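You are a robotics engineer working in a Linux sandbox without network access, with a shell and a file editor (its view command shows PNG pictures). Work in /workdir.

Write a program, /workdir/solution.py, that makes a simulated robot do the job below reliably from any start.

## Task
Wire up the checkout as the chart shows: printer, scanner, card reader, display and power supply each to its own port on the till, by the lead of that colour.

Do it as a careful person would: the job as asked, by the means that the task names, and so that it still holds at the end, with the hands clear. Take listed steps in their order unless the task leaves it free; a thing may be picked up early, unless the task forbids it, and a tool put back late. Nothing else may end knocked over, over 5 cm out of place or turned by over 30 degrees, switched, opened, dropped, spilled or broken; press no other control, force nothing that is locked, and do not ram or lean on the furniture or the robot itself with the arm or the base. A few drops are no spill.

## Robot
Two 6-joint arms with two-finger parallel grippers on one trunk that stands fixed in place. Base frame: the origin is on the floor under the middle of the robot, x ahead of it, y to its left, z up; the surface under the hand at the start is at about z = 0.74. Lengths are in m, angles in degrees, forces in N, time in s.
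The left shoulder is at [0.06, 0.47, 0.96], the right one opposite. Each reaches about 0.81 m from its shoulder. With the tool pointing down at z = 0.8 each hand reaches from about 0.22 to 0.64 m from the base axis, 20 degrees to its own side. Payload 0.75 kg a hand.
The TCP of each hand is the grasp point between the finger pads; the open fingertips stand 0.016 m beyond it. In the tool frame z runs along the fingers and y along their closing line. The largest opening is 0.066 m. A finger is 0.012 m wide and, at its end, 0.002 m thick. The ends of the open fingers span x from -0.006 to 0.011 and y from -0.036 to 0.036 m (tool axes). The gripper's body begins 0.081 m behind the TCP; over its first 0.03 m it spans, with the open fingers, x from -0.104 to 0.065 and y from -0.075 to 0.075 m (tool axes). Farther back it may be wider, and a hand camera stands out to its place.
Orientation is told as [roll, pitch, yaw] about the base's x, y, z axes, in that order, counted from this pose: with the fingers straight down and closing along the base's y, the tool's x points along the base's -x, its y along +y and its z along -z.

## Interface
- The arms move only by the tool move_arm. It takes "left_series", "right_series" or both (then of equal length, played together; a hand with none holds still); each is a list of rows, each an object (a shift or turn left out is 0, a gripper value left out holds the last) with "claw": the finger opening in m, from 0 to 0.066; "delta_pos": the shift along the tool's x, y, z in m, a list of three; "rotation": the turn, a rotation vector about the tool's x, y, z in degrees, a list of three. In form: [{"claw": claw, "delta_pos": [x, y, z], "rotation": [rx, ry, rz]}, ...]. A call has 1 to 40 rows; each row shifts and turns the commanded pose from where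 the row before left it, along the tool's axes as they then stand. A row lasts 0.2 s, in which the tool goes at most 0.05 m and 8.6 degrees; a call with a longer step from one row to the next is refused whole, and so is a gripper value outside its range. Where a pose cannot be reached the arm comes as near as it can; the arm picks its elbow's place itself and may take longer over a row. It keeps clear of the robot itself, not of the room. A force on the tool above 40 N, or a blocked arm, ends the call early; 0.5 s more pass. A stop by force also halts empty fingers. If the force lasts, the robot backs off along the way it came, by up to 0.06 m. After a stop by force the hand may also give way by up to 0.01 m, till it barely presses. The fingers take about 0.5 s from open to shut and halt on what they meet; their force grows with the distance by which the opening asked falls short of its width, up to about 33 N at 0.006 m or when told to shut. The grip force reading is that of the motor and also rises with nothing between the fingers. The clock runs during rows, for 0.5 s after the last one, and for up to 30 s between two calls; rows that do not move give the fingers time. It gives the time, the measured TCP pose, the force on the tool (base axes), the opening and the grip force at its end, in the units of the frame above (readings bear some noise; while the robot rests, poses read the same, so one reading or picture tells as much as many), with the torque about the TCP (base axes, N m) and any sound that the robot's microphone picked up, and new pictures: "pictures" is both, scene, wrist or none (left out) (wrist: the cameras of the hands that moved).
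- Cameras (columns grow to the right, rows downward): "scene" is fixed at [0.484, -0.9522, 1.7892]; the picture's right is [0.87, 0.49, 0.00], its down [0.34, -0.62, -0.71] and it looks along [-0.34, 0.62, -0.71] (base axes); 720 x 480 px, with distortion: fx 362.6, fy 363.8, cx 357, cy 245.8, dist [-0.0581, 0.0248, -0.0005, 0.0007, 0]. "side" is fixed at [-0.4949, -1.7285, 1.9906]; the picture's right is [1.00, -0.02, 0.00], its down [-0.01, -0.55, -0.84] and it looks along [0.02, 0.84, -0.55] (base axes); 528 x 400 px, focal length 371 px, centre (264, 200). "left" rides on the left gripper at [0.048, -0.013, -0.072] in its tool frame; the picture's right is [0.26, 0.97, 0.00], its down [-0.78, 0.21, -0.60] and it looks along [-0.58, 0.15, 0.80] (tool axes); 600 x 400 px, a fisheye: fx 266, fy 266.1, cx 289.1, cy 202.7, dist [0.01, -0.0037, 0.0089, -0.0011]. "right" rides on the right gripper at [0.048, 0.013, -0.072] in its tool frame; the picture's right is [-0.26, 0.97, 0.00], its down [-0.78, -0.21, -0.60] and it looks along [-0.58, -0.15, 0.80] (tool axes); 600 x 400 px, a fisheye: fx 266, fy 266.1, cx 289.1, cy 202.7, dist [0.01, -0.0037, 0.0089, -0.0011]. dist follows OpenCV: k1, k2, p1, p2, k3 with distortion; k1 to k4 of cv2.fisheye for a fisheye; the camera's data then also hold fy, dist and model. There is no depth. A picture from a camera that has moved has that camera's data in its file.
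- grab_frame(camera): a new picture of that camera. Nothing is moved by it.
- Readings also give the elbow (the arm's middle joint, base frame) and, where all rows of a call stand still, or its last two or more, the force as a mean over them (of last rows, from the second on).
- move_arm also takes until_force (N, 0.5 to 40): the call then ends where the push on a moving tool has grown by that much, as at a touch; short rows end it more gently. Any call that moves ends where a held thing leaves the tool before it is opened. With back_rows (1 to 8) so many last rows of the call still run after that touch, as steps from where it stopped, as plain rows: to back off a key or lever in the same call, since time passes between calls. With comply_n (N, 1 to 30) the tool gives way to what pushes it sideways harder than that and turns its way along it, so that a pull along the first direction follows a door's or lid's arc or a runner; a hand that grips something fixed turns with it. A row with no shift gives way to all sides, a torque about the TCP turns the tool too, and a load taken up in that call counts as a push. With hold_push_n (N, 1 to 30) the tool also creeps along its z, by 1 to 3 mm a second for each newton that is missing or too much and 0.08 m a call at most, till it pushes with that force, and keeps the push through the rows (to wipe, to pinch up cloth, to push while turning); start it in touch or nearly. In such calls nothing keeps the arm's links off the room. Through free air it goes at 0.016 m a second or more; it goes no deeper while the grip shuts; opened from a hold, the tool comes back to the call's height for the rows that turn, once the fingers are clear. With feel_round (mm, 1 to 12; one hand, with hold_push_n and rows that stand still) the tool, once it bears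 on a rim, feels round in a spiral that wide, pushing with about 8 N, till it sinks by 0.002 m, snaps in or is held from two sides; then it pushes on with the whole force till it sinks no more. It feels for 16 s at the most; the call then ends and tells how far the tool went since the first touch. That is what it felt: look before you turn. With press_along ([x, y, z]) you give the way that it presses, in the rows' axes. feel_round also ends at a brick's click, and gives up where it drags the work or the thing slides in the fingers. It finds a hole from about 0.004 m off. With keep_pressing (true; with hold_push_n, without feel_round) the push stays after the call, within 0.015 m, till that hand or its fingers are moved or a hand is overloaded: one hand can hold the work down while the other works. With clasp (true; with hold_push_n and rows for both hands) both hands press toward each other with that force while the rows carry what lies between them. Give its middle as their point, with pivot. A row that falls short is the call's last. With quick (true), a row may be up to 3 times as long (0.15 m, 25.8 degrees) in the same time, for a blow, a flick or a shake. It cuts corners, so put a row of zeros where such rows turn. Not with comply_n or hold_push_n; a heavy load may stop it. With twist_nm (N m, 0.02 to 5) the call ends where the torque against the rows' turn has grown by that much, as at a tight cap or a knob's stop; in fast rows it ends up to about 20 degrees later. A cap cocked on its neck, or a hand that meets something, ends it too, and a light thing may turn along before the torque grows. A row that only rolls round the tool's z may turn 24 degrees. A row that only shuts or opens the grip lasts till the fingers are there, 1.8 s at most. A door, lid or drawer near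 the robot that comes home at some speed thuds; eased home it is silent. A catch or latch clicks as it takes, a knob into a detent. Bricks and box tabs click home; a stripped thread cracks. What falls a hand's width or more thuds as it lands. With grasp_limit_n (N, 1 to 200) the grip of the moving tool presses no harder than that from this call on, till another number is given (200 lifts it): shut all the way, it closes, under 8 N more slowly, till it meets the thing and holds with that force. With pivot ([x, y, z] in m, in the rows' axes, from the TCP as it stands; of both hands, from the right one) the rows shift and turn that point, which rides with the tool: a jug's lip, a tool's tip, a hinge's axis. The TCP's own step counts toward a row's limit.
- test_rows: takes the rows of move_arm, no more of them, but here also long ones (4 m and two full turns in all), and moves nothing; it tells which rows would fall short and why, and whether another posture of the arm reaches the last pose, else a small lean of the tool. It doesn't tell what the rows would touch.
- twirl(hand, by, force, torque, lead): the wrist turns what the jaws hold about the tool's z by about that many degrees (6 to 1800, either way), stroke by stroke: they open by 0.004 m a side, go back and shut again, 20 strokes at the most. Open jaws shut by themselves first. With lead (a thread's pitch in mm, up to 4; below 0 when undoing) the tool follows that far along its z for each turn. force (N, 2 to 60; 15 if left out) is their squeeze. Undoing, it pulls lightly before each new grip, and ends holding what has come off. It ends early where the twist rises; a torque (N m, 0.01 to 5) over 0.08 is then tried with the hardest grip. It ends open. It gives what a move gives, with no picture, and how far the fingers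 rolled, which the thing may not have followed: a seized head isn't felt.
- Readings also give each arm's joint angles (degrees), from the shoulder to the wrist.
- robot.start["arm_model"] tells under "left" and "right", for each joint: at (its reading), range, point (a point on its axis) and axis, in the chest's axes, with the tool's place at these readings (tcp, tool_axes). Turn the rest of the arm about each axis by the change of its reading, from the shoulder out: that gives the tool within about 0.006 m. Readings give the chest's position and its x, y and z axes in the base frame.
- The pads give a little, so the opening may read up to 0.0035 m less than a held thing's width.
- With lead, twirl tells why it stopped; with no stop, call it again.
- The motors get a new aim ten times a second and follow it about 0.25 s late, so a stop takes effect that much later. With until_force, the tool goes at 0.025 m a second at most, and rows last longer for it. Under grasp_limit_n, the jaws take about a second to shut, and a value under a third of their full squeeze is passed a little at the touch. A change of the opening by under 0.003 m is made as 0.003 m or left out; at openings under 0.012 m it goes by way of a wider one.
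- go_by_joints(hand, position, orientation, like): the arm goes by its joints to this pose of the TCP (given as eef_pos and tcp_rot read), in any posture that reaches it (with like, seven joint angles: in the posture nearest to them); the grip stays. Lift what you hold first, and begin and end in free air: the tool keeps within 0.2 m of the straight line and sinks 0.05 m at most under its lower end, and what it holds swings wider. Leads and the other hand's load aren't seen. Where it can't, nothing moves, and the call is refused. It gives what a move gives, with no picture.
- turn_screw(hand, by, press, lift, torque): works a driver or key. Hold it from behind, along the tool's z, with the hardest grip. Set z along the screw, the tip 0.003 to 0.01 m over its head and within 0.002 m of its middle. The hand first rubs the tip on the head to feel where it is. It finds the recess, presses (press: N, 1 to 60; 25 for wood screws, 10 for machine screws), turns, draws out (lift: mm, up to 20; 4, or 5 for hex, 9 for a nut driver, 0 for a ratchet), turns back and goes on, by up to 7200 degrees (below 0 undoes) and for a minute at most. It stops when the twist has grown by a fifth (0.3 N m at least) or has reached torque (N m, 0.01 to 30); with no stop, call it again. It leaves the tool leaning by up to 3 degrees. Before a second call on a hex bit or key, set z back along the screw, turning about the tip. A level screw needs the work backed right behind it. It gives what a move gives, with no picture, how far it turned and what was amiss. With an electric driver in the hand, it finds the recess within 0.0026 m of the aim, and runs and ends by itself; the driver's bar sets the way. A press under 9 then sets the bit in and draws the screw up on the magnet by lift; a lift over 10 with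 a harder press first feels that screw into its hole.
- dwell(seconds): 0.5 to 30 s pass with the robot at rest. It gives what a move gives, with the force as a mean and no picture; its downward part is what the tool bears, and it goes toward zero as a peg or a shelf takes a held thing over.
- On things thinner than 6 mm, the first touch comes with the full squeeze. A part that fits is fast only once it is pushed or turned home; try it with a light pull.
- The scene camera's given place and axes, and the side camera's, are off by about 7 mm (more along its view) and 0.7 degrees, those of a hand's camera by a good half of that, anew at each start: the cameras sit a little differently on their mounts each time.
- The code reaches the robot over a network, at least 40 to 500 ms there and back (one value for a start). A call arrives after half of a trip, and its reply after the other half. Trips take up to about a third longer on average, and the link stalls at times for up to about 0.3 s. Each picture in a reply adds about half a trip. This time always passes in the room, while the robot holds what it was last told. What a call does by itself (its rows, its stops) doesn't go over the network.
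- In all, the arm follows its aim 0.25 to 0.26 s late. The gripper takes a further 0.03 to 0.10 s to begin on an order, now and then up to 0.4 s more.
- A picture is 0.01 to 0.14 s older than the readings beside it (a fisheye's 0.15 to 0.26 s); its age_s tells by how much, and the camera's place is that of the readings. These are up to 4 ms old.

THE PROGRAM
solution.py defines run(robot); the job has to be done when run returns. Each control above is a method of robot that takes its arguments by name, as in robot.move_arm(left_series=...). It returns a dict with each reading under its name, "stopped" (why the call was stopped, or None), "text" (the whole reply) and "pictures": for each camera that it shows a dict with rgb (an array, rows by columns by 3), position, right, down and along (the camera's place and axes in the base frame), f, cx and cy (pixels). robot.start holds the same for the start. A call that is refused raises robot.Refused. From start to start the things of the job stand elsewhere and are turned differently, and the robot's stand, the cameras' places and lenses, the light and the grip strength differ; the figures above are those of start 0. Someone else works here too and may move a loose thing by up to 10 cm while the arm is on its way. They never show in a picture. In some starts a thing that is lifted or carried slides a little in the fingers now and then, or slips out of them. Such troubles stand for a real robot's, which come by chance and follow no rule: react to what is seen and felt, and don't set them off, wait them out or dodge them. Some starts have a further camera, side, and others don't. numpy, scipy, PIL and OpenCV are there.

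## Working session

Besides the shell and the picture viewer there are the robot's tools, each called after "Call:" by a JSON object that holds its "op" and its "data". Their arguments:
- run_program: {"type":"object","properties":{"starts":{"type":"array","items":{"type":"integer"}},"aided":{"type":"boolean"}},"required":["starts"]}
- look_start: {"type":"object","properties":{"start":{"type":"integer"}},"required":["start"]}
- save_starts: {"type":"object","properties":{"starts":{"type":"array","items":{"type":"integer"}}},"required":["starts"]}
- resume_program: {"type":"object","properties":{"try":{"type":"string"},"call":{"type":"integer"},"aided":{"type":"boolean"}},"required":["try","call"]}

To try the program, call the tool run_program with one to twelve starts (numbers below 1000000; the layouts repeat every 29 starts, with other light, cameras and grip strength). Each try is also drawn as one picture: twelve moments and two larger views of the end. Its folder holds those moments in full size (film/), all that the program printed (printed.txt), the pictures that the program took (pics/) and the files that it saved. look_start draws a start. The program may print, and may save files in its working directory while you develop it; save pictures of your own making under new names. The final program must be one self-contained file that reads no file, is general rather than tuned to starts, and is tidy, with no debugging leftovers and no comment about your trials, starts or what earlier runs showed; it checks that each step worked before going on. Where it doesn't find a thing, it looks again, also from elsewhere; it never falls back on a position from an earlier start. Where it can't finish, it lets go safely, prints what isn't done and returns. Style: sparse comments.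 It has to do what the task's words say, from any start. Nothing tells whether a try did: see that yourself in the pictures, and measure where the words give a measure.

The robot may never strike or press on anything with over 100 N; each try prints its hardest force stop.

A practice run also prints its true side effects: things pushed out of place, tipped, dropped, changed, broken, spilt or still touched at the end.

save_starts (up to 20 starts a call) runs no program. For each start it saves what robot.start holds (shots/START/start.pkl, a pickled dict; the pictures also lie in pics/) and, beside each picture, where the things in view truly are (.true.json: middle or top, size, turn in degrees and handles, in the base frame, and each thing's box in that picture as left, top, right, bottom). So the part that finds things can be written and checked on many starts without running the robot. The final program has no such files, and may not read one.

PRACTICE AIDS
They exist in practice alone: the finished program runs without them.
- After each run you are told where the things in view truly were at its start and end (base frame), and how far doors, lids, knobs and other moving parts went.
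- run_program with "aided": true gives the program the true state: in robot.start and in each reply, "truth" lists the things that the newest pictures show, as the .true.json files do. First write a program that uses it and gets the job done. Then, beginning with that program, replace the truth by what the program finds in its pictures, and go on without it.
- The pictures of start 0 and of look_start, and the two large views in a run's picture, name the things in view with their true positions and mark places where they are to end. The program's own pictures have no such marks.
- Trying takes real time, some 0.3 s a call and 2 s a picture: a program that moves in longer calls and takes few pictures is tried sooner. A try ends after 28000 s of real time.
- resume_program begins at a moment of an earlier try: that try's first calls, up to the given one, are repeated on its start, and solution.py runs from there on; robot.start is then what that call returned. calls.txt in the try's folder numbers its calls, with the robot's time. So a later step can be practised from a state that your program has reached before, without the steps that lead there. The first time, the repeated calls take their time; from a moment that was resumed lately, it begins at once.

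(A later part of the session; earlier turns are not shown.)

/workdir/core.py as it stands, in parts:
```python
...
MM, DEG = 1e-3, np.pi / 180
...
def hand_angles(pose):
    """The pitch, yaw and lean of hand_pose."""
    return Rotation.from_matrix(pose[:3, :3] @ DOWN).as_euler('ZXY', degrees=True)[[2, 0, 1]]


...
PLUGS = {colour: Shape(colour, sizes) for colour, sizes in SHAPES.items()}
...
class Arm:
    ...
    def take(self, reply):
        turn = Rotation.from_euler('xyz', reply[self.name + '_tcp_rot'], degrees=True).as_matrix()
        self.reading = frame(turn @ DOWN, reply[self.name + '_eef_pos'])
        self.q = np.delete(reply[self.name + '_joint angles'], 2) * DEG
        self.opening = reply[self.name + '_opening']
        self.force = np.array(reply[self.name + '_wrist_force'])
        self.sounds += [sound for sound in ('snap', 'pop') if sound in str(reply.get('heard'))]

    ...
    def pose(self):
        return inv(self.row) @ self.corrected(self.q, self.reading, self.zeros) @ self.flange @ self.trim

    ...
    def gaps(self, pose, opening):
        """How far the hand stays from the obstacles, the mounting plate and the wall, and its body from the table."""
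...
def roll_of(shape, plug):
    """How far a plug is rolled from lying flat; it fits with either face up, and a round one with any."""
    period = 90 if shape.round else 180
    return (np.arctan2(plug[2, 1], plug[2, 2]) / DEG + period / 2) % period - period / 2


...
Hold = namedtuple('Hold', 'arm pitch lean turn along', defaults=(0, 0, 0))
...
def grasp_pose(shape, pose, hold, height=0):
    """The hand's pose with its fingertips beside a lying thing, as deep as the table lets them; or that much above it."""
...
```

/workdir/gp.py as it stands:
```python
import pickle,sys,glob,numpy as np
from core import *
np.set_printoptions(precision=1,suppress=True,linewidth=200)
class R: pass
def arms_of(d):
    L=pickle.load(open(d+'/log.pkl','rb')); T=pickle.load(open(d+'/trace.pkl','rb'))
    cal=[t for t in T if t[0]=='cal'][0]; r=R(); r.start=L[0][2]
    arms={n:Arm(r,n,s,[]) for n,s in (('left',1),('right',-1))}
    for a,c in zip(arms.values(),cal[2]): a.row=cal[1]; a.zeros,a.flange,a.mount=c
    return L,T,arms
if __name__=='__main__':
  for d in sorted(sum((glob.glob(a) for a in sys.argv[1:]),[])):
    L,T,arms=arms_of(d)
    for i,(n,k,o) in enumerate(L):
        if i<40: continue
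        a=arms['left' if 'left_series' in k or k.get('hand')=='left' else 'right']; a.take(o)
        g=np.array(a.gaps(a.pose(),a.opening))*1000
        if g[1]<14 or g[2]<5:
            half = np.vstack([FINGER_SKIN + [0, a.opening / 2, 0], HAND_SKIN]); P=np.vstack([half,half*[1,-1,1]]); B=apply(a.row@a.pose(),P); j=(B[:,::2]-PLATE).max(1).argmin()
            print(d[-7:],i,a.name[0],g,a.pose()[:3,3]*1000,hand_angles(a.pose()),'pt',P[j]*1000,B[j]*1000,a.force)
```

```bash
cd /workdir && python - <<'E'
from gp import *
L,T,arms=arms_of('runs/018_start99'); a=arms['right']
for i in (305,306,307,308,309,322,323,324,325,326):
    a.take(L[i][2]); print(i,a.q/DEG,a.pose()[:3,3]*1000,hand_angles(a.pose()),np.array(a.gaps(a.pose(),a.opening))*1000,a.force,L[i][2]['right_moment'])
print(L[307][2]['text']); print(L[307][1]); print(L[324][1])
print([ (t[1],t[2:]) for t in T if t[0]=='grasp'][6:8])
for t in T:
    if t[0]=='replan' and t[1][1]>19:
        h=Hold(a,*t[1]); g=grasp_pose(PLUGS['blue'],t[4],h); print(t[1],g[:3,3]*1000,hand_angles(g),np.array(a.gaps(g,.024))*1000,roll_of(PLUGS['blue'],t[4]))
E
```

```text
305 [ 51.4  27.2 114.1  30.4  48.  -63.7] [-218.8 -125.5   43.7] [-10.3  88.3  20.5] [115.6  10.6 660.1  45.3] [ 0.2  0.3 -0.6] [-0.05, 0.1, 0.07]
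306 [ 51.4  27.2 114.1  30.4  48.  -63.7] [-218.7 -125.5   43.8] [-10.4  88.4  20.4] [115.6  19.1 660.2  48.6] [ 0.8  1.  -0.5] [-0.04, 0.02, 0.03]
307 [ 52.   29.1 115.   32.   45.2 -65.1] [-223.5 -125.7   28.1] [-10.4  88.2  20.3] [120.6  14.  660.4  32.9] [0.6 0.6 0.1] [-0.05, 0.06, 0.05]
308 [ 51.8  28.8 115.   32.   45.2 -65.2] [-221.9 -125.2   30.6] [-10.7  88.1  20.2] [119.1  18.4 660.5  39.5] [1.  0.6 0.2] [-0.07, 0.12, 0.06]
309 [ 51.2  28.4 115.   31.3  46.3 -64.4] [-220.2 -129.4   32.9] [-10.   87.4  20.6] [117.1  20.9 663.7  41.9] [ 1.4  2.  -3. ] [0.1, -0.11, -0.02]
322 [ 46.5  25.9 119.8  48.8  45.2 -84.9] [-216.6 -123.8   50.1] [-23.5  91.4  23.1] [111.6  14.  681.2  44. ] [ 0.4  0.8 -0.5] [0.02, -0.1, -0.06]
323 [ 46.5  25.9 119.8  48.7  45.2 -84.6] [-216.8 -124.2   50. ] [-23.3  91.1  23.2] [111.7  21.6 681.5  47.3] [ 0.1  0.  -0.4] [0.0, -0.07, -0.08]
324 [ 47.4  28.3 120.9  52.3  42.8 -88.7] [-224.4 -123.8   33.2] [-23.6  91.5  23.1] [119.2  14.2 681.2  30.4] [ 1.  -0.3  0.3] [-0.05, 0.01, 0.08]
325 [ 47.4  28.3 120.9  52.3  42.8 -88.4] [-224.4 -123.8   33.2] [-23.6  91.3  23.3] [119.3  20.2 681.3  35.1] [ 0.5 -0.1  0.8] [-0.02, 0.05, 0.04]
326 [ 47.   27.2 120.9  50.9  43.7 -86.8] [-222.8 -126.    39.1] [-23.2  91.   23.4] [117.6  26.3 683.1  41.2] [ 1.9  2.2 -2.4] [0.02, -0.09, -0.06]
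time_s: 563.0
left_eef_pos: [0.3, 0.3998, 0.9817]
left_tcp_rot: [-0.1, 0.0, 4.7]
left_wrist_force: [0.4, -0.5, -0.4]
left_moment: [-0.02, -0.03, 0.01]
left_opening: 0.0658
left_finger_force: 0.0
left_joint angles: [16.2, -18.5, 0.0, 124.4, 0.2, 74.2, 20.8]
left_elbow: [0.0229, 0.4811, 1.2632]
right_eef_pos: [0.2216, -0.141, 0.7653]
right_tcp_rot: [19.9, -10.8, 90.6]
right_wrist_force: [0.6, 0.6, 0.1]
right_moment: [-0.05, 0.06, 0.05]
right_opening: 0.024
right_finger_force: 0.1
right_joint angles: [52.0, 29.1, 0.0, 115.0, 32.0, 45.2, -65.1]
right_elbow: [0.182, -0.3141, 1.1931]
right joints allow a turn about the tool's z of: [240.0, -110.0]
chest position: [-0.0001, -0.0001, 0.96]
chest axes: [[1.0, 0.0, 0.0], [0.0, 1.0, 0.0], [0.0, 0.0, 1.0]]
stops so far: 1, the hardest at 40 N
{'right_series': [{'delta_pos': [0.00627478974313312, 0.0021226904765697732, 0.003983331303979432], 'rotation': [-0.8695748222969893, 0.6405968458409069, 0.7304883232440302]}, {'delta_pos': [0.00019613170540451821, -8.850402183365608e-05, 0.0048877546855100595], 'rotation': [0.06648007421735234, -0.024502315237595152, -0.10651104885808751]}, {'delta_pos': [0.00019737151717306653, -8.221320757479528e-05, 0.004887885817344562], 'rotation': [0.06635428942094311, -0.02472291187465811, -0.10641346675937308]}, {'delta_pos': [0.00019861773526869825, -7.593399802455214e-05, 0.004888022651890811], 'rotation': [0.06623080283384114, -0.024945765936629907, -0.10631197053272863]}, {'delta_pos': [0.00019987122650449302, -6.966723366585992e-05, 0.004888164764322633], 'rotation': [0.06611006261578813, -0.0251708333809071, -0.10620666324121879]}, {'delta_pos': [0.0, 0.0, 0.0], 'rotation': [0.0, 0.0, 0.0]}, {'delta_pos': [-0.003861329690736536, -0.001469461175247641, -0.005855843242251968], 'rotation': [0.5467567303923648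, -0.5781530498140464, -0.33646523965071196]}]}
{'right_series': [{'delta_pos': [0.005328219842324705, 0.002979962516263923, -0.0017600804764350553], 'rotation': [-0.6238632273392783, 0.455697198606253, 0.7648004753331]}, {'delta_pos': [0.0015748776301594825, -0.0002754597340653697, 0.005734018183299772], 'rotation': [0.03025682163955939, -0.0012981050962130919, -0.07604795767373428]}, {'delta_pos': [0.0015730611001621153, -0.00027092060216574176, 0.005734440729200374], 'rotation': [0.030316368695733925, -0.001891009448084311, -0.07589335186729393]}, {'delta_pos': [0.001571329380159997, -0.00026647136309623787, 0.0057348682293945075], 'rotation': [0.030405623386808592, -0.0024800479230544766, -0.07572957932425751]}, {'delta_pos': [0.001569694266901539, -0.00026211449452255564, 0.005735299368876845], 'rotation': [0.030526508965673108, -0.003061925386987821, -0.07555696434444592]}, {'delta_pos': [0.0, 0.0, 0.0], 'rotation': [0.0, 0.0, 0.0]}, {'delta_pos': [-0.004579257034180967, -0.0012561199750903002, -0.00472372427993939], 'rotation': [0.4386313408302459, -0.5204301702177542, -0.48515944637422376]}]}
[(array([ 1.9, -0.4, -8.3, -0.2,  0.1,  0.6]), (np.True_, array([ True, False]))), (array([ -1.6,   2.4, -11.5,  -0.3,  -0.2,  -0. ]), (np.True_, array([ True, False])))]
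(-12, np.float64(19.96266574899886), 0, -0.008) [-229.1 -123.3   21.1] [-9.  89.2 19.9] [126.2   9.1 655.5  26.7] 5.962665748998859
(-25, np.float64(22.860501068815367), 0, -0.005) [-228.8 -121.9   22.4] [-22.6  91.5  22.8] [123.8  10.1 677.4  20.3] 5.860501068815367
```

```bash
cd /workdir && ls && wc -l src/* && cat build.sh x5.py rec.py
```

```text
__pycache__
aid.py
an11.py
an13.py
an13b.py
an13c.py
an9.py
arm1.py
arm2.py
arm3.py
arm4.py
arm5.py
ba.py
ba2.py
ba3.pkl
ba3.py
ba_views.pkl
base.py
bias.py
build.sh
bx.py
c1.py
cal_finger.py
cal_mask.py
cl.py
close.pkl
close2.pkl
core.py
e1.py
e2.py
ev.pkl
ev.py
ev2.py
ev3.py
evv.py
fs.py
g1.py
g10.py
g11.py
g12.py
g13.py
g14.py
g2.py
g3.py
g4.py
g5.py
g6.py
g7.py
g8.py
g9.py
geo.py
gp.py
h1.py
h2.py
h3.py
h4.py
h5.py
h6.py
h7.py
h8.py
hand2.pkl
hv.py
hv2.py
i1.py
i2.py
i3.py
i4.py
k1.py
k2.py
k3.py
kin.py
lag1.py
lag2.py
lag3.py
lay.py
lay2.py
lay3.py
lk.py
m1.py
m2.pkl
m2.py
m3.py
m4.py
m5.py
m6.py
m7.py
mont.py
mos.py
mos2.py
mos3.py
mos4.py
mounts.pkl
p1.py
p2.py
p3.py
pics
pk.py
pl1.py
pl2.py
pl3.py
plate.pkl
plot.py
poses.pkl
rc.py
rec.py
rl.py
row.py
rowS.npy
runs
s1.py
s2.py
s3.py
sba.py
sba2.py
scenes.pkl
shots
solution.py
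src
src_v1
src_v2
src_v3
src_v4
src_v5
st.py
start0
t1.py
te.py
te2.py
te3.py
tp.py
tr.py
ts.py
tt.py
tune.py
tx.py
v
vis.py
vw.py
x1.py
x2.py
x3.py
x4.py
x5.py
x6.py
xlib.py
  154 src/a_geom.py
  124 src/b_view.py
  126 src/c_row.py
  200 src/c_zplug.py
  250 src/d_arm.py
  218 src/d_find.py
  288 src/e_plan.py
  501 src/f_job.py
 1861 total
#!/bin/bash
cd /workdir; cat src/[a-z]_*.py "$@" > solution.py; cat src/[a-z]_*.py > core.py; echo "TRACE=[]" >> core.py; python -m py_compile solution.py

LIMIT = 1400


import pickle as _pk
TRACE = []
LOG = []
class Rec:
    def __init__(s,r): s.r=r; s.start=r.start; s.Refused=r.Refused; s.log=LOG; LOG.append(('start',{},r.start))
    def __getattr__(s,n):
        def f(**k):
            o=getattr(s.r,n)(**k); s.log.append((n,k,o)); return o
        return f
def note(tag, view, *more):
    view.truth = LOG[-1][2].get('truth', [])
    TRACE.append(('view', tag, view.arm.name, len(LOG) - 1, view.camera, view.opening, *more)); return view
def step(tag, arm, *more):
    TRACE.append(('step', tag, len(LOG) - 1, arm.force, *more))
_run=run
def run(robot):
    r=Rec(robot)
    try: _run(r)
    finally:
        _pk.dump(r.log,open('log.pkl','wb')); _pk.dump(globals().get('TRACE'),open('trace.pkl','wb'))
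```

```bash
cd /workdir && cat src/f_job.py
```

```text
# ---- The job ----

# The sockets in turn. Of two loose plugs, the one that lies farther in the given direction is taken first.
NEAR, FAR = (1, -0.3), (-1, 0)
ORDER = [(6, NEAR), (9, NEAR), (7, NEAR), (4, NEAR), (5, FAR), (8, NEAR), (1, NEAR), (3, NEAR), (0, NEAR), (2, NEAR)]
LOOKOUTS = [(-0.09, -0.42), (-0.2, -0.3), (-0.09, -0.14), (-0.2, 0), (-0.09, 0.14), (-0.2, 0.3), (-0.09, 0.44)]
OFFSETS = [(0, -0.3), (0, -0.3), (0, -1.3), (0, 0.7)]
STROKE = 6


def tip_of(arm):
    return arm.held @ shift(arm.shape.nose)


class Job:
    def __init__(self, robot):
        self.sounds, self.table, self.random = [], Table(), np.random.default_rng(0)
        self.arms = [Arm(robot, 'left', 1, self.sounds), Arm(robot, 'right', -1, self.sounds)]
        self.sightings, self.seated, self.at_work = [], set(), set()
        self.failures, self.handled, self.colour = np.zeros(len(SOCKET_Y)), set(), None

    # -- Getting ready --

    def in_base(self, arm, x, y, z, pitch=0):
        """A pose given in the base frame, with y toward the arm's own side."""
        return inv(arm.row) @ hand_pose((x, y * arm.side, z), pitch)

    def park(self, arm):
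        if arm in self.at_work:
            arm.travel(self.in_base(arm, 0.3, 0.4, 0.98))
            self.at_work.remove(arm)

    def call_up(self, arm):
        for other in self.arms:
            if other is not arm:
                self.park(other)
        self.at_work.add(arm)

    def measure_mount(self, arm):
        for y in (0.3, 0.2, 0.4):
            arm.move(self.in_base(arm, 0.33, y, 0.96, 10), claw=0.066)
            wide = arm.look()
            arm.grip(0.02)
            mount, quality = fit_mount([wide, arm.look()], arm.mount)
            TRACE.append(('mount', arm.name, quality))  # dev
            if quality > 0.4:
                arm.mount = mount
                return arm.grip(0.066)
        raise Trouble(f'the {arm.name} camera does not show the fingers clearly')

    def sight(self, view, camera):
        """Adds a picture of the row to the calibration."""
        camera, information, met, sought = track_row(view, camera, np.array([10.0] * 3 + [2] * 3), (5, 3, 3, 2))
        TRACE.append(('sight', view.arm.name, met, sought))  # dev
        if met < max(0.75 * sought, 30):
            return False
        view.camera = camera
        doubt = np.linalg.inv(information + 1e-3 * np.eye(6)) + np.diag([0.3] * 3 + [0.06] * 3) ** 2
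        self.sightings.append((view, np.linalg.cholesky(np.linalg.inv(doubt)).T))
        calibrate(self.arms, self.sightings)
        return True

    def survey(self, arm):
        self.call_up(arm)
        for x, y in ((0.37, 0.06), (0.33, 0.0), (0.33, 0.14), (0.3, 0.07)):
            arm.move(self.in_base(arm, x, y, 0.92, -45))
            view = arm.look()
            camera = lock_row(view)
            if camera is not None and self.sight(view, camera):
                break
        else:
            raise Trouble('the till is not in sight')
        for y, z, pitch, yaw in ((0.15, 0.18, -45, 0), (0.27, 0.18, -45, 0), (0.2, 0.19, 0, 0), (0.15, 0.16, -25, -60),
                                 (0.03, 0.16, -25, 45)):
            pose = hand_pose((-0.14, y * arm.side, z), pitch, yaw * arm.side)
            if arm.ease(pose) > 0:
                arm.move(pose)
                view = arm.look()
                self.sight(view, search_row(view, view.camera, (9, 12, 9)))

    def prepare(self):
        for arm in self.arms:
            arm.jump(self.in_base(arm, 0.33, 0.3, 0.98))
        for arm in self.arms:
            self.measure_mount(arm)
        for arm in self.arms:
            self.survey(arm)
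        TRACE.append(('cal', self.arms[0].row, [(a.zeros, a.flange, a.mount) for a in self.arms]))  # dev

    # -- Looking for plugs --

    def solids(self):
        """The devices and the seated plugs, which hide the table."""
        boxes = [box_planes((x + 0.06, y, 0), (0.06, half, height)) for x, y, half, height in DEVICES]
        return boxes + [box_planes((-0.02, SOCKET_Y[k], SOCKET_Z), (0.024, 0.014, 0.01)) for k in self.seated]

    def scan(self, arm):
        ground = Ground(arm.look(), self.solids())
        self.table.update(ground)
        return ground

    def look_down(self, x, y, z=0.2):
        """Scans the table around x, y with the arm that is at work, if it gets there easily."""
        pose = hand_pose((x, y, z))
        arm = max(self.arms, key=lambda arm: min(arm.margins(pose)[0], 0.8) + 0.5 * (arm in self.at_work))
        self.call_up(arm)
        arm.travel(pose, claw=0.066)
        ground = self.scan(arm)
        note('down', ground.view, y)  # dev

    def loose(self, colour, quality):
        count = 2 - sum(SOCKET_LEAD[k] == colour for k in self.seated)
        plugs = [plug.pose for plug in self.table.plugs[colour] if plug.quality > quality]
        return plugs[:count], count

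    def find(self, colour):
        """The loose plugs of a lead: where they were last seen, else from all around."""
        looked = []
        lead = self.table.leads[colour].clip(0.5, None) - 0.5
        last = [plug.pose[1, 3] for plug in self.table.plugs[colour]] + [np.sum(lead * PLACES[..., 1]) / (lead.sum() + 1e-9)]
        lookouts = sorted(LOOKOUTS, key=lambda at: -abs(at[1] - last[0]))
        while True:
            for plug in self.loose(colour, DOUBTFUL)[0]:
                if all(np.linalg.norm(plug[:2, 3] - at) > 0.05 for at in looked):
                    looked.append(plug[:2, 3])
                    x, y, _ = apply(plug, (-0.02, 0, 0))
                    self.look_down(np.clip(x - 0.01, -0.24, -0.075), min(y, 0.52), 0.14)
                    break
            else:
                plugs, count = self.loose(colour, CLEAR)
                if len(plugs) == count:
                    return plugs
                if not lookouts:
                    return self.loose(colour, DOUBTFUL)[0]
                self.look_down(*lookouts.pop())

    def look_in_hand(self, arm):
        """Measures how the plug sits in the fingers, and gives the picture."""
        view = arm.look()
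        arm.held, showing = fit_held(view, arm.shape, arm.held)
        note('hand', view, arm.shape.colour, arm.held, showing)  # dev
        return view

    def align(self, arm, view, span=None):
        """Corrects the arm's readings by the sockets in this picture."""
        plugs = [(PLUGS[SOCKET_LEAD[k]], inv(view.camera) @ seat(k)) for k in self.seated]
        if arm.shape:
            plugs.append((arm.shape, inv(arm.mount) @ arm.held))

        def hidden(points):
            return np.any([blocked(shape.whole, inv(pose)[:3, 3], points @ pose[:3, :3]) for shape, pose in plugs], 0)

        camera = search_row(view, view.camera, span) if span else view.camera
        camera, _, met, sought = track_row(view, camera, np.array([1.5] * 3 + [0.3] * 3), (4, 3, 2), hidden)
        TRACE.append(('align', untwist(inv(view.camera @ inv(arm.mount)) @ camera @ inv(arm.mount)) / UNIT, met, sought))  # dev
        if met > 0.65 * sought:
            arm.trim = arm.trim @ arm.mount @ inv(view.camera) @ camera @ inv(arm.mount)
            view.camera = camera

    # -- Handling plugs --

    def come_above(self, plan, height, *openings):
        arm, goal = plan.hold.arm, grasp_pose(plan.shape, plan.pose, plan.hold, height)
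        self.call_up(arm)
        narrow = breadth(plan.shape, skew(plan.shape, plan.pose, plan.hold)) + 0.01
        claw = next((opening for opening in openings if arm.clearance(goal, opening) > 4 * MM), narrow)
        if height > 0.05:
            arm.travel(goal, claw=claw)
        else:
            arm.move(goal, claw=claw)

    def find_again(self, plan):
        """The plan with the thing's pose as the hand above it shows it."""
        shape, colour = plan.shape, self.colour
        self.table.forget(plan.pose)
        ground = self.scan(plan.hold.arm)
        note('hover', ground.view, shape.colour, plan.pose)  # dev
        poses = [plug.pose for plug in self.table.plugs[colour]]
        if shape is CABLE:
            poses = [lying(CABLE, *place, heading(plan.pose) + (degrees - heading(plan.pose) + 90) % 180 - 90)
                     for place, degrees in zip(*self.table.strands(colour))]
        gaps = [np.linalg.norm((pose - plan.pose)[:2, 3]) / 0.02 + abs(wrap(heading(pose) - heading(plan.pose))) / 50
                for pose in poses]
        if min(gaps, default=1) >= 1:
            raise Trouble(f'the {colour} lead does not lie as it was seen')
        return plan._replace(pose=poses[np.argmin(gaps)])

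    def inspect(self, plan):
        """The plan with the plug's pose as a close picture shows it."""
        self.come_above(plan, 0.025, 0.042)
        view = plan.hold.arm.look()
        pose, showing = examine(view, plan.shape, plan.pose)
        note('close', view, plan.shape.colour, pose, showing)  # dev
        if showing < 0.25:
            self.table.doubt(plan.shape.colour, plan.pose)
            raise Trouble(f'the {plan.shape.colour} plug does not show between the fingers')
        return plan._replace(pose=pose)

    def take_aim(self, planner, plan):
        """Brings the hand close above the thing, and adapts the plan to how it truly lies."""
        self.come_above(plan, 0.06, 0.066, 0.045)
        plan = self.find_again(plan)
        if plan.shape is CABLE:
            self.come_above(plan, 0.025, 0.042)
            return self.find_again(plan)
        plan = self.inspect(plan)
        before, plan = plan, planner.for_plug(plan.pose)
        if not plan.hold:
            raise Trouble(f'the {self.colour} plug cannot be taken as it lies')
        TRACE.append(('replan', plan.hold[1:], plan.hold.arm.name, plan.merit, plan.pose, plan.route and plan.route[-1]))  # dev
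        old, new = before.hold, plan.hold
        if (old.arm, old.turn) != (new.arm, new.turn):
            self.come_above(before, 0.07)
            self.come_above(plan, 0.06, 0.045)
        elif abs(old.lean - new.lean) < 8 and abs(old.pitch - new.pitch) < 12:
            return plan
        return self.inspect(plan)

    def pick(self, planner, plan):
        """Takes hold of a thing. Where it is crowded, the finger goes down close along its side."""
        shape, pose, hold, arm = plan.shape, plan.pose, plan.hold, plan.hold.arm
        crowded = planner.crowding(shape, pose, hold.along) > 0.12
        left, right = np.where(crowded, 1.2, 4.5 if abs(hold.lean) > 8 else 6) * MM
        aside = shift(*squared(pose, hold)[:3, 1] * (left - right) / 2)
        goal = aside @ grasp_pose(shape, pose, hold)
        arm.move(aside @ grasp_pose(shape, pose, hold, 0.018), 0.008)
        arm.grip(max(breadth(shape, skew(shape, pose, hold)) + left + right, 0.012))
        arm.move(goal, 0.006)
        TRACE.append(('grasp', untwist(inv(goal) @ arm.pose()) / UNIT, crowded.any(), crowded))  # dev
        if (arm.pose() - goal)[2, 3] > 0.012:
            raise Trouble(f'the fingers do not get down beside the {self.colour} lead')
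        arm.grip(0)
        arm.shape, arm.held = shape, held_pose(shape, pose, hold)
        self.check_grip(arm, plan.route is None)
        self.table.forget(pose)
        self.handled.add(self.colour)
        if shape is not CABLE and planner.covered(pose) and arm.ease(back := shift(*-0.03 * pose[:2, 0], 3 * MM) @ goal) > 0:
            TRACE.append(('info', 'back'))  # dev
            arm.move(goal := arm.eased(arm.spelled(back)), 0.01)
        arm.move(shift(z=0.06) @ goal, 0.015)
        self.check_grip(arm, plan.route is None)

    def check_grip(self, arm, by_sides=True):
        shape = arm.shape
        least, most = 2 * shape.half_width - 2.5 * MM, 2 * shape.half_width + 0.5 * MM
        if shape is CABLE:
            least = 0.8 * MM
        elif shape.round or not by_sides:
            least, most = 2 * min(shape.half) - 2.5 * MM, 2 * np.hypot(*shape.half[1:])
        TRACE.append(('opening', arm.opening, 2 * shape.half_width))  # dev
        if not least < arm.opening < most:
            raise Trouble(f'the fingers do not hold the {self.colour} lead as they should')

    def let_go(self, arm):
        arm.grip(min(arm.opening + 0.01, 0.066))
        pose = arm.pose()
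        arm.shape, arm.trim = None, np.eye(4)
        arm.move(shift(*-0.015 * pose[:3, 2]) @ shift(z=0.045) @ arm.pose(), 0.015)

    def lay_down(self, arm, route):
        for pose in route[:-1]:
            arm.travel(pose, 0.02)
            if arm.shape is CABLE: note('haul', arm.look())  # dev
        self.check_grip(arm, False)
        arm.move(route[-1], 0.012)
        if arm.shape is CABLE:
            self.table.plugs[self.colour].clear()
            self.table.leads[self.colour][:] = 0
        self.table.expect(self.colour, route[-2] @ arm.held)
        self.let_go(arm)

    def aim(self, arm, socket, x, y=0, z=0):
        """The hand's pose with the plug's tip at x, y, z (mm) from the middle of the socket's mouth."""
        return shift(x * MM, y * MM, z * MM) @ seat(socket) @ inv(tip_of(arm))

    def offset(self, arm, socket):
        return (inv(seat(socket)) @ arm.pose() @ tip_of(arm))[:3, 3] / MM

    def approach(self, arm, socket, y, z):
        """Brings the tip into the mouth in small steps, which teach each joint the lead that it needs."""
        way = arm.joints_for(self.aim(arm, socket, 0)) - arm.joints_for(self.aim(arm, socket, -10))
        arm.lead = arm.sag(arm.q)[1] * np.clip(way / (0.2 * DEG), -1, 1)
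        for allowed in (0.9, 1.1, np.inf):
            arm.move(self.aim(arm, socket, -22, y, z), 0.006)
            for x in (-18, -15, -12, -9, -6, -3):
                arm.advance(self.aim(arm, socket, x, y, z), tip_of(arm))
                miss = np.hypot(*self.offset(arm, socket)[1:] - [y, z])
                arm.learn(self.aim(arm, socket, x, y, z), 0.5 * (x > -18))
                step('a', arm, self.offset(arm, socket))  # dev
                if x == -9 and allowed < 1:
                    self.align(arm, self.look_in_hand(arm))
            if miss < allowed:
                break
        for x in (-1, 1, 3):
            arm.advance(self.aim(arm, socket, x, y, z), tip_of(arm))
            step('e', arm, self.offset(arm, socket))  # dev

    def press(self, arm, socket, y=0, z=0):
        """Pushes ever harder while keeping the hand in line. Tells whether the plug snapped home."""
        tight, side = arm.shape.nose / MM - STROKE, np.zeros(2)
        heard = len(self.sounds)
        try:
            for force in (2, 4, 6, 9, 12, 15, 18, 21, 24, 27, 30, 32, 32, 32):
                depth, *off = self.offset(arm, socket) - [0, y, z]
                if depth < tight + 1.5 and np.hypot(*off) > 3.5 or force > 15 and depth < tight - 1.2:
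                    break
                if force > 9:
                    side = np.clip(side - 0.7 * np.array(off), -5, 5)
                used = arm.advance(self.aim(arm, socket, depth + 0.5, y, z), tip_of(arm), np.r_[force, side])
                step('p', arm, self.offset(arm, socket), used, 0, self.sounds[heard:])  # dev
                if 'snap' in self.sounds[heard:]:
                    break
        except Trouble as trouble:
            TRACE.append(('info', 'stop', str(trouble)[:60], self.sounds[heard:]))  # dev
            pass
        arm.relax()
        return 'snap' in self.sounds[heard:]

    def withdraw(self, arm, socket):
        """Draws the plug out of the mouth with a moderate pull. Tells whether it came."""
        for force in range(0, 19, 3):
            depth = self.offset(arm, socket)[0]
            if depth < -0.5:
                return True
            arm.advance(self.aim(arm, socket, depth - 3), tip_of(arm), (-force, 0, 0))
            step('w', arm, self.offset(arm, socket))  # dev
        arm.relax()
        return False

    def regrip(self, arm, socket):
        """Takes a new hold on a plug that sticks in its socket."""
        shape, depth = arm.shape, np.clip(self.offset(arm, socket)[0], arm.shape.nose / MM - STROKE, arm.shape.nose / MM)
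        arm.grip(2 * shape.half_width + 0.01)
        arm.held = held_pose(shape, lying(shape, 0, 0, 0), Hold(arm, hand_angles(arm.pose())[0], along=-2 * MM))
        arm.move(self.aim(arm, socket, depth - 6), 0.004)
        arm.move(self.aim(arm, socket, depth), 0.002)
        arm.grip(0)
        self.check_grip(arm)
        self.align(arm, self.look_in_hand(arm))

    def insert(self, arm, socket):
        arm.travel(self.aim(arm, socket, -90, 0, 20), 0.025)
        for y, z in OFFSETS:
            arm.move(self.aim(arm, socket, -90), 0.02)
            if arm.astray:
                arm.jump(self.aim(arm, socket, -90))
            self.check_grip(arm)
            self.look_in_hand(arm)
            home = self.aim(arm, socket, arm.shape.nose / MM)
            if arm.ease(home) < -0.4 or arm.clearance(home, 0.02) < -1 * MM:
                raise Trouble(f'the {self.colour} plug has shifted in the fingers')
            arm.move(self.aim(arm, socket, -28), 0.015)
            view = arm.look()
            note('row', view)  # dev
            self.align(arm, view, (6, 6, 6))
            self.approach(arm, socket, y, z)
            for _ in range(3):
                if self.press(arm, socket, y, z):
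                    TRACE.append(('seated', socket))  # dev
                    self.note_seated(self.seated | {socket})
                    self.let_go(arm)
                    note('seat', arm.look(), socket)  # dev
                    return
                note('stuck', arm.look(), arm.shape.colour, arm.held)  # dev
                if self.withdraw(arm, socket):
                    break
                self.regrip(arm, socket)
                y = z = 0
            else:
                self.let_go(arm)
                raise Trouble(f'the {self.colour} plug sticks halfway')
        raise Trouble(f'the {self.colour} plug does not go in')

    def note_seated(self, sockets):
        self.seated = sockets
        for arm in self.arms:
            arm.obstacles = np.vstack([DEVICES] + [(-0.042, SOCKET_Y[k], 0.011, SOCKET_Z + 0.007) for k in sockets])
            arm.wary = bool(sockets)

    def recover(self, arm):
        """Lays down what the hand holds and brings it into free air."""
        arm.relax()
        if arm.shape is not None:
            pose, (pitch, yaw, _) = arm.pose(), hand_angles(arm.pose())
            if pose[2, 3] > 0.03 and arm.opening > 1 * MM:
                spot = hand_pose((np.clip(pose[0, 3], -0.18, -0.12), pose[1, 3], 0.022), pitch, yaw)
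                arm.move(shift(spot[0, 3] - pose[0, 3]) @ pose, 0.015)
                arm.move(spot, 0.012)
            self.table.expect(self.colour, arm.pose() @ arm.held)
            self.let_go(arm)
        pose = arm.pose()
        if pose[2, 3] < 0.06:
            arm.move(shift(*-0.03 * pose[:3, 2]) @ pose, 0.015)
        pose[2, 3] = max(pose[2, 3], 0.14)
        arm.travel(pose)

    # -- The sockets in turn --

    def planner(self, socket, other_end=None):
        return Planner(self.arms, self.table, socket, other_end, self.random, min(0.15 * self.failures[socket], 0.6))

    def plan_haul(self, socket, plugs, wanted_y):
        end = np.mean([middle_of(PLUGS[self.colour], plug)[:2] for plug in plugs], 0)
        x, y = end - LEG * unit(np.mean([plug[:2, 0] for plug in plugs], 0))
        self.look_down(np.clip(x, -0.24, -0.075), np.clip(y, -0.5, 0.5), 0.14)
        planner = self.planner(socket)
        return planner, planner.haul(end, wanted_y)

    def choose(self, socket, direction):
        """The next step toward filling a socket, and its planner."""
        shape, failures = PLUGS[self.colour], self.failures[socket]
        plugs = sorted(self.find(self.colour), key=lambda plug: -plug[:2, 3] @ direction)
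        ends = [np.array([-0.02, SOCKET_Y[k]]) for k in self.seated if SOCKET_LEAD[k] == self.colour]
        choices = []
        for plug in plugs or [None]:
            others = ends + [middle_of(shape, other)[:2] for other in plugs if other is not plug] + [None]
            planner = self.planner(socket, others[0])
            plan = NO_PLAN if plug is None else planner.for_plug(plug)
            second = 0.7 * bool(choices and self.colour not in self.handled)
            choices.append((plan.merit - second + planner.chance(), planner, plan, plug))
        worth, planner, plan, _ = max(choices, key=lambda choice: choice[0])
        if worth < -1.5 or failures % 4 == 3:
            _, other, _, plug = choices[self.random.integers(len(choices))]
            other, way = (other, NO_PLAN) if ends or len(plugs) < 2 else self.plan_haul(socket, plugs, SOCKET_Y[socket])
            way = way if way.hold else other.tug(plug)
            planner, plan = (other, way) if way.hold else (planner, plan)
        return planner, plan

    def carry_out(self, socket, planner, plan):
        if not plan.hold:
            raise Trouble(f'no loose {self.colour} plug is in reach')
        TRACE.append(('plan', socket, plan.hold[1:], plan.hold.arm.name, plan.merit, plan.pose, plan.shape.colour, plan.route and plan.route[-1], len(LOG), plan.route))  # dev
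        plan = self.take_aim(planner, plan)
        self.pick(planner, plan)
        if plan.route:
            self.lay_down(plan.hold.arm, plan.route)
        else:
            self.insert(plan.hold.arm, socket)

    def work_on(self, socket, direction):
        """Takes one plug a step further: into the socket, or to where it can be taken to the socket."""
        self.carry_out(socket, *self.choose(socket, direction))
        return socket in self.seated

    def put_aside(self, socket):
        """The lead that is wired last is taken out of the others' way, to beyond its own socket."""
        plugs = self.find(self.colour)
        if not plugs or min(plug[1, 3] for plug in plugs) > 0.15:
            return True
        self.carry_out(socket, *self.plan_haul(socket, plugs, 0.5))

    def repeat(self, times, step, socket, *more):
        """Takes steps for a socket till one tells that it is done; after any trouble, the hands are freed first."""
        self.colour = SOCKET_LEAD[socket]
        for _ in range(times):
            if LOG[-1][2]['time_s'] > LIMIT: return  # dev
            try:
                if step(socket, *more):
                    return
            except Trouble as trouble:
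                TRACE.append(('trouble', socket, str(trouble)))  # dev
                self.failures[socket] += 1
                self.free_hands()

    def free_hands(self):
        for arm in self.at_work:
            for _ in range(3):
                try:
                    self.recover(arm)
                    break
                except Trouble as trouble:
                    TRACE.append(('trouble', 0, 'recover ' + str(trouble)))  # dev
                    continue

    def wire(self):
        for x, y in LOOKOUTS:
            self.look_down(x, y)
        self.repeat(6, self.put_aside, 0)
        self.failures[:] = 0
        self.handled.clear()
        for x, y in LOOKOUTS[::-1]:
            self.look_down(x, y)
        for times in (6, 4, 4):
            for socket, direction in ORDER:
                if socket not in self.seated:
                    self.repeat(times, self.work_on, socket, direction)


def run(robot):
    job = Job(robot)
    job.prepare()
    job.wire()
    for y in (0.345, 0.195, 0.045, -0.06, -0.2, -0.36):  # dev
        arm = job.arms[y < -0.03]; job.call_up(arm); arm.travel(hand_pose((-0.06, y, 0.11), -25), claw=0.066); note('check', arm.look())  # dev
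    for x, y in LOOKOUTS:  # dev
        job.look_down(x, y)  # dev
    for arm in job.arms:
        job.park(arm)
    print('seated', len(job.seated))
```

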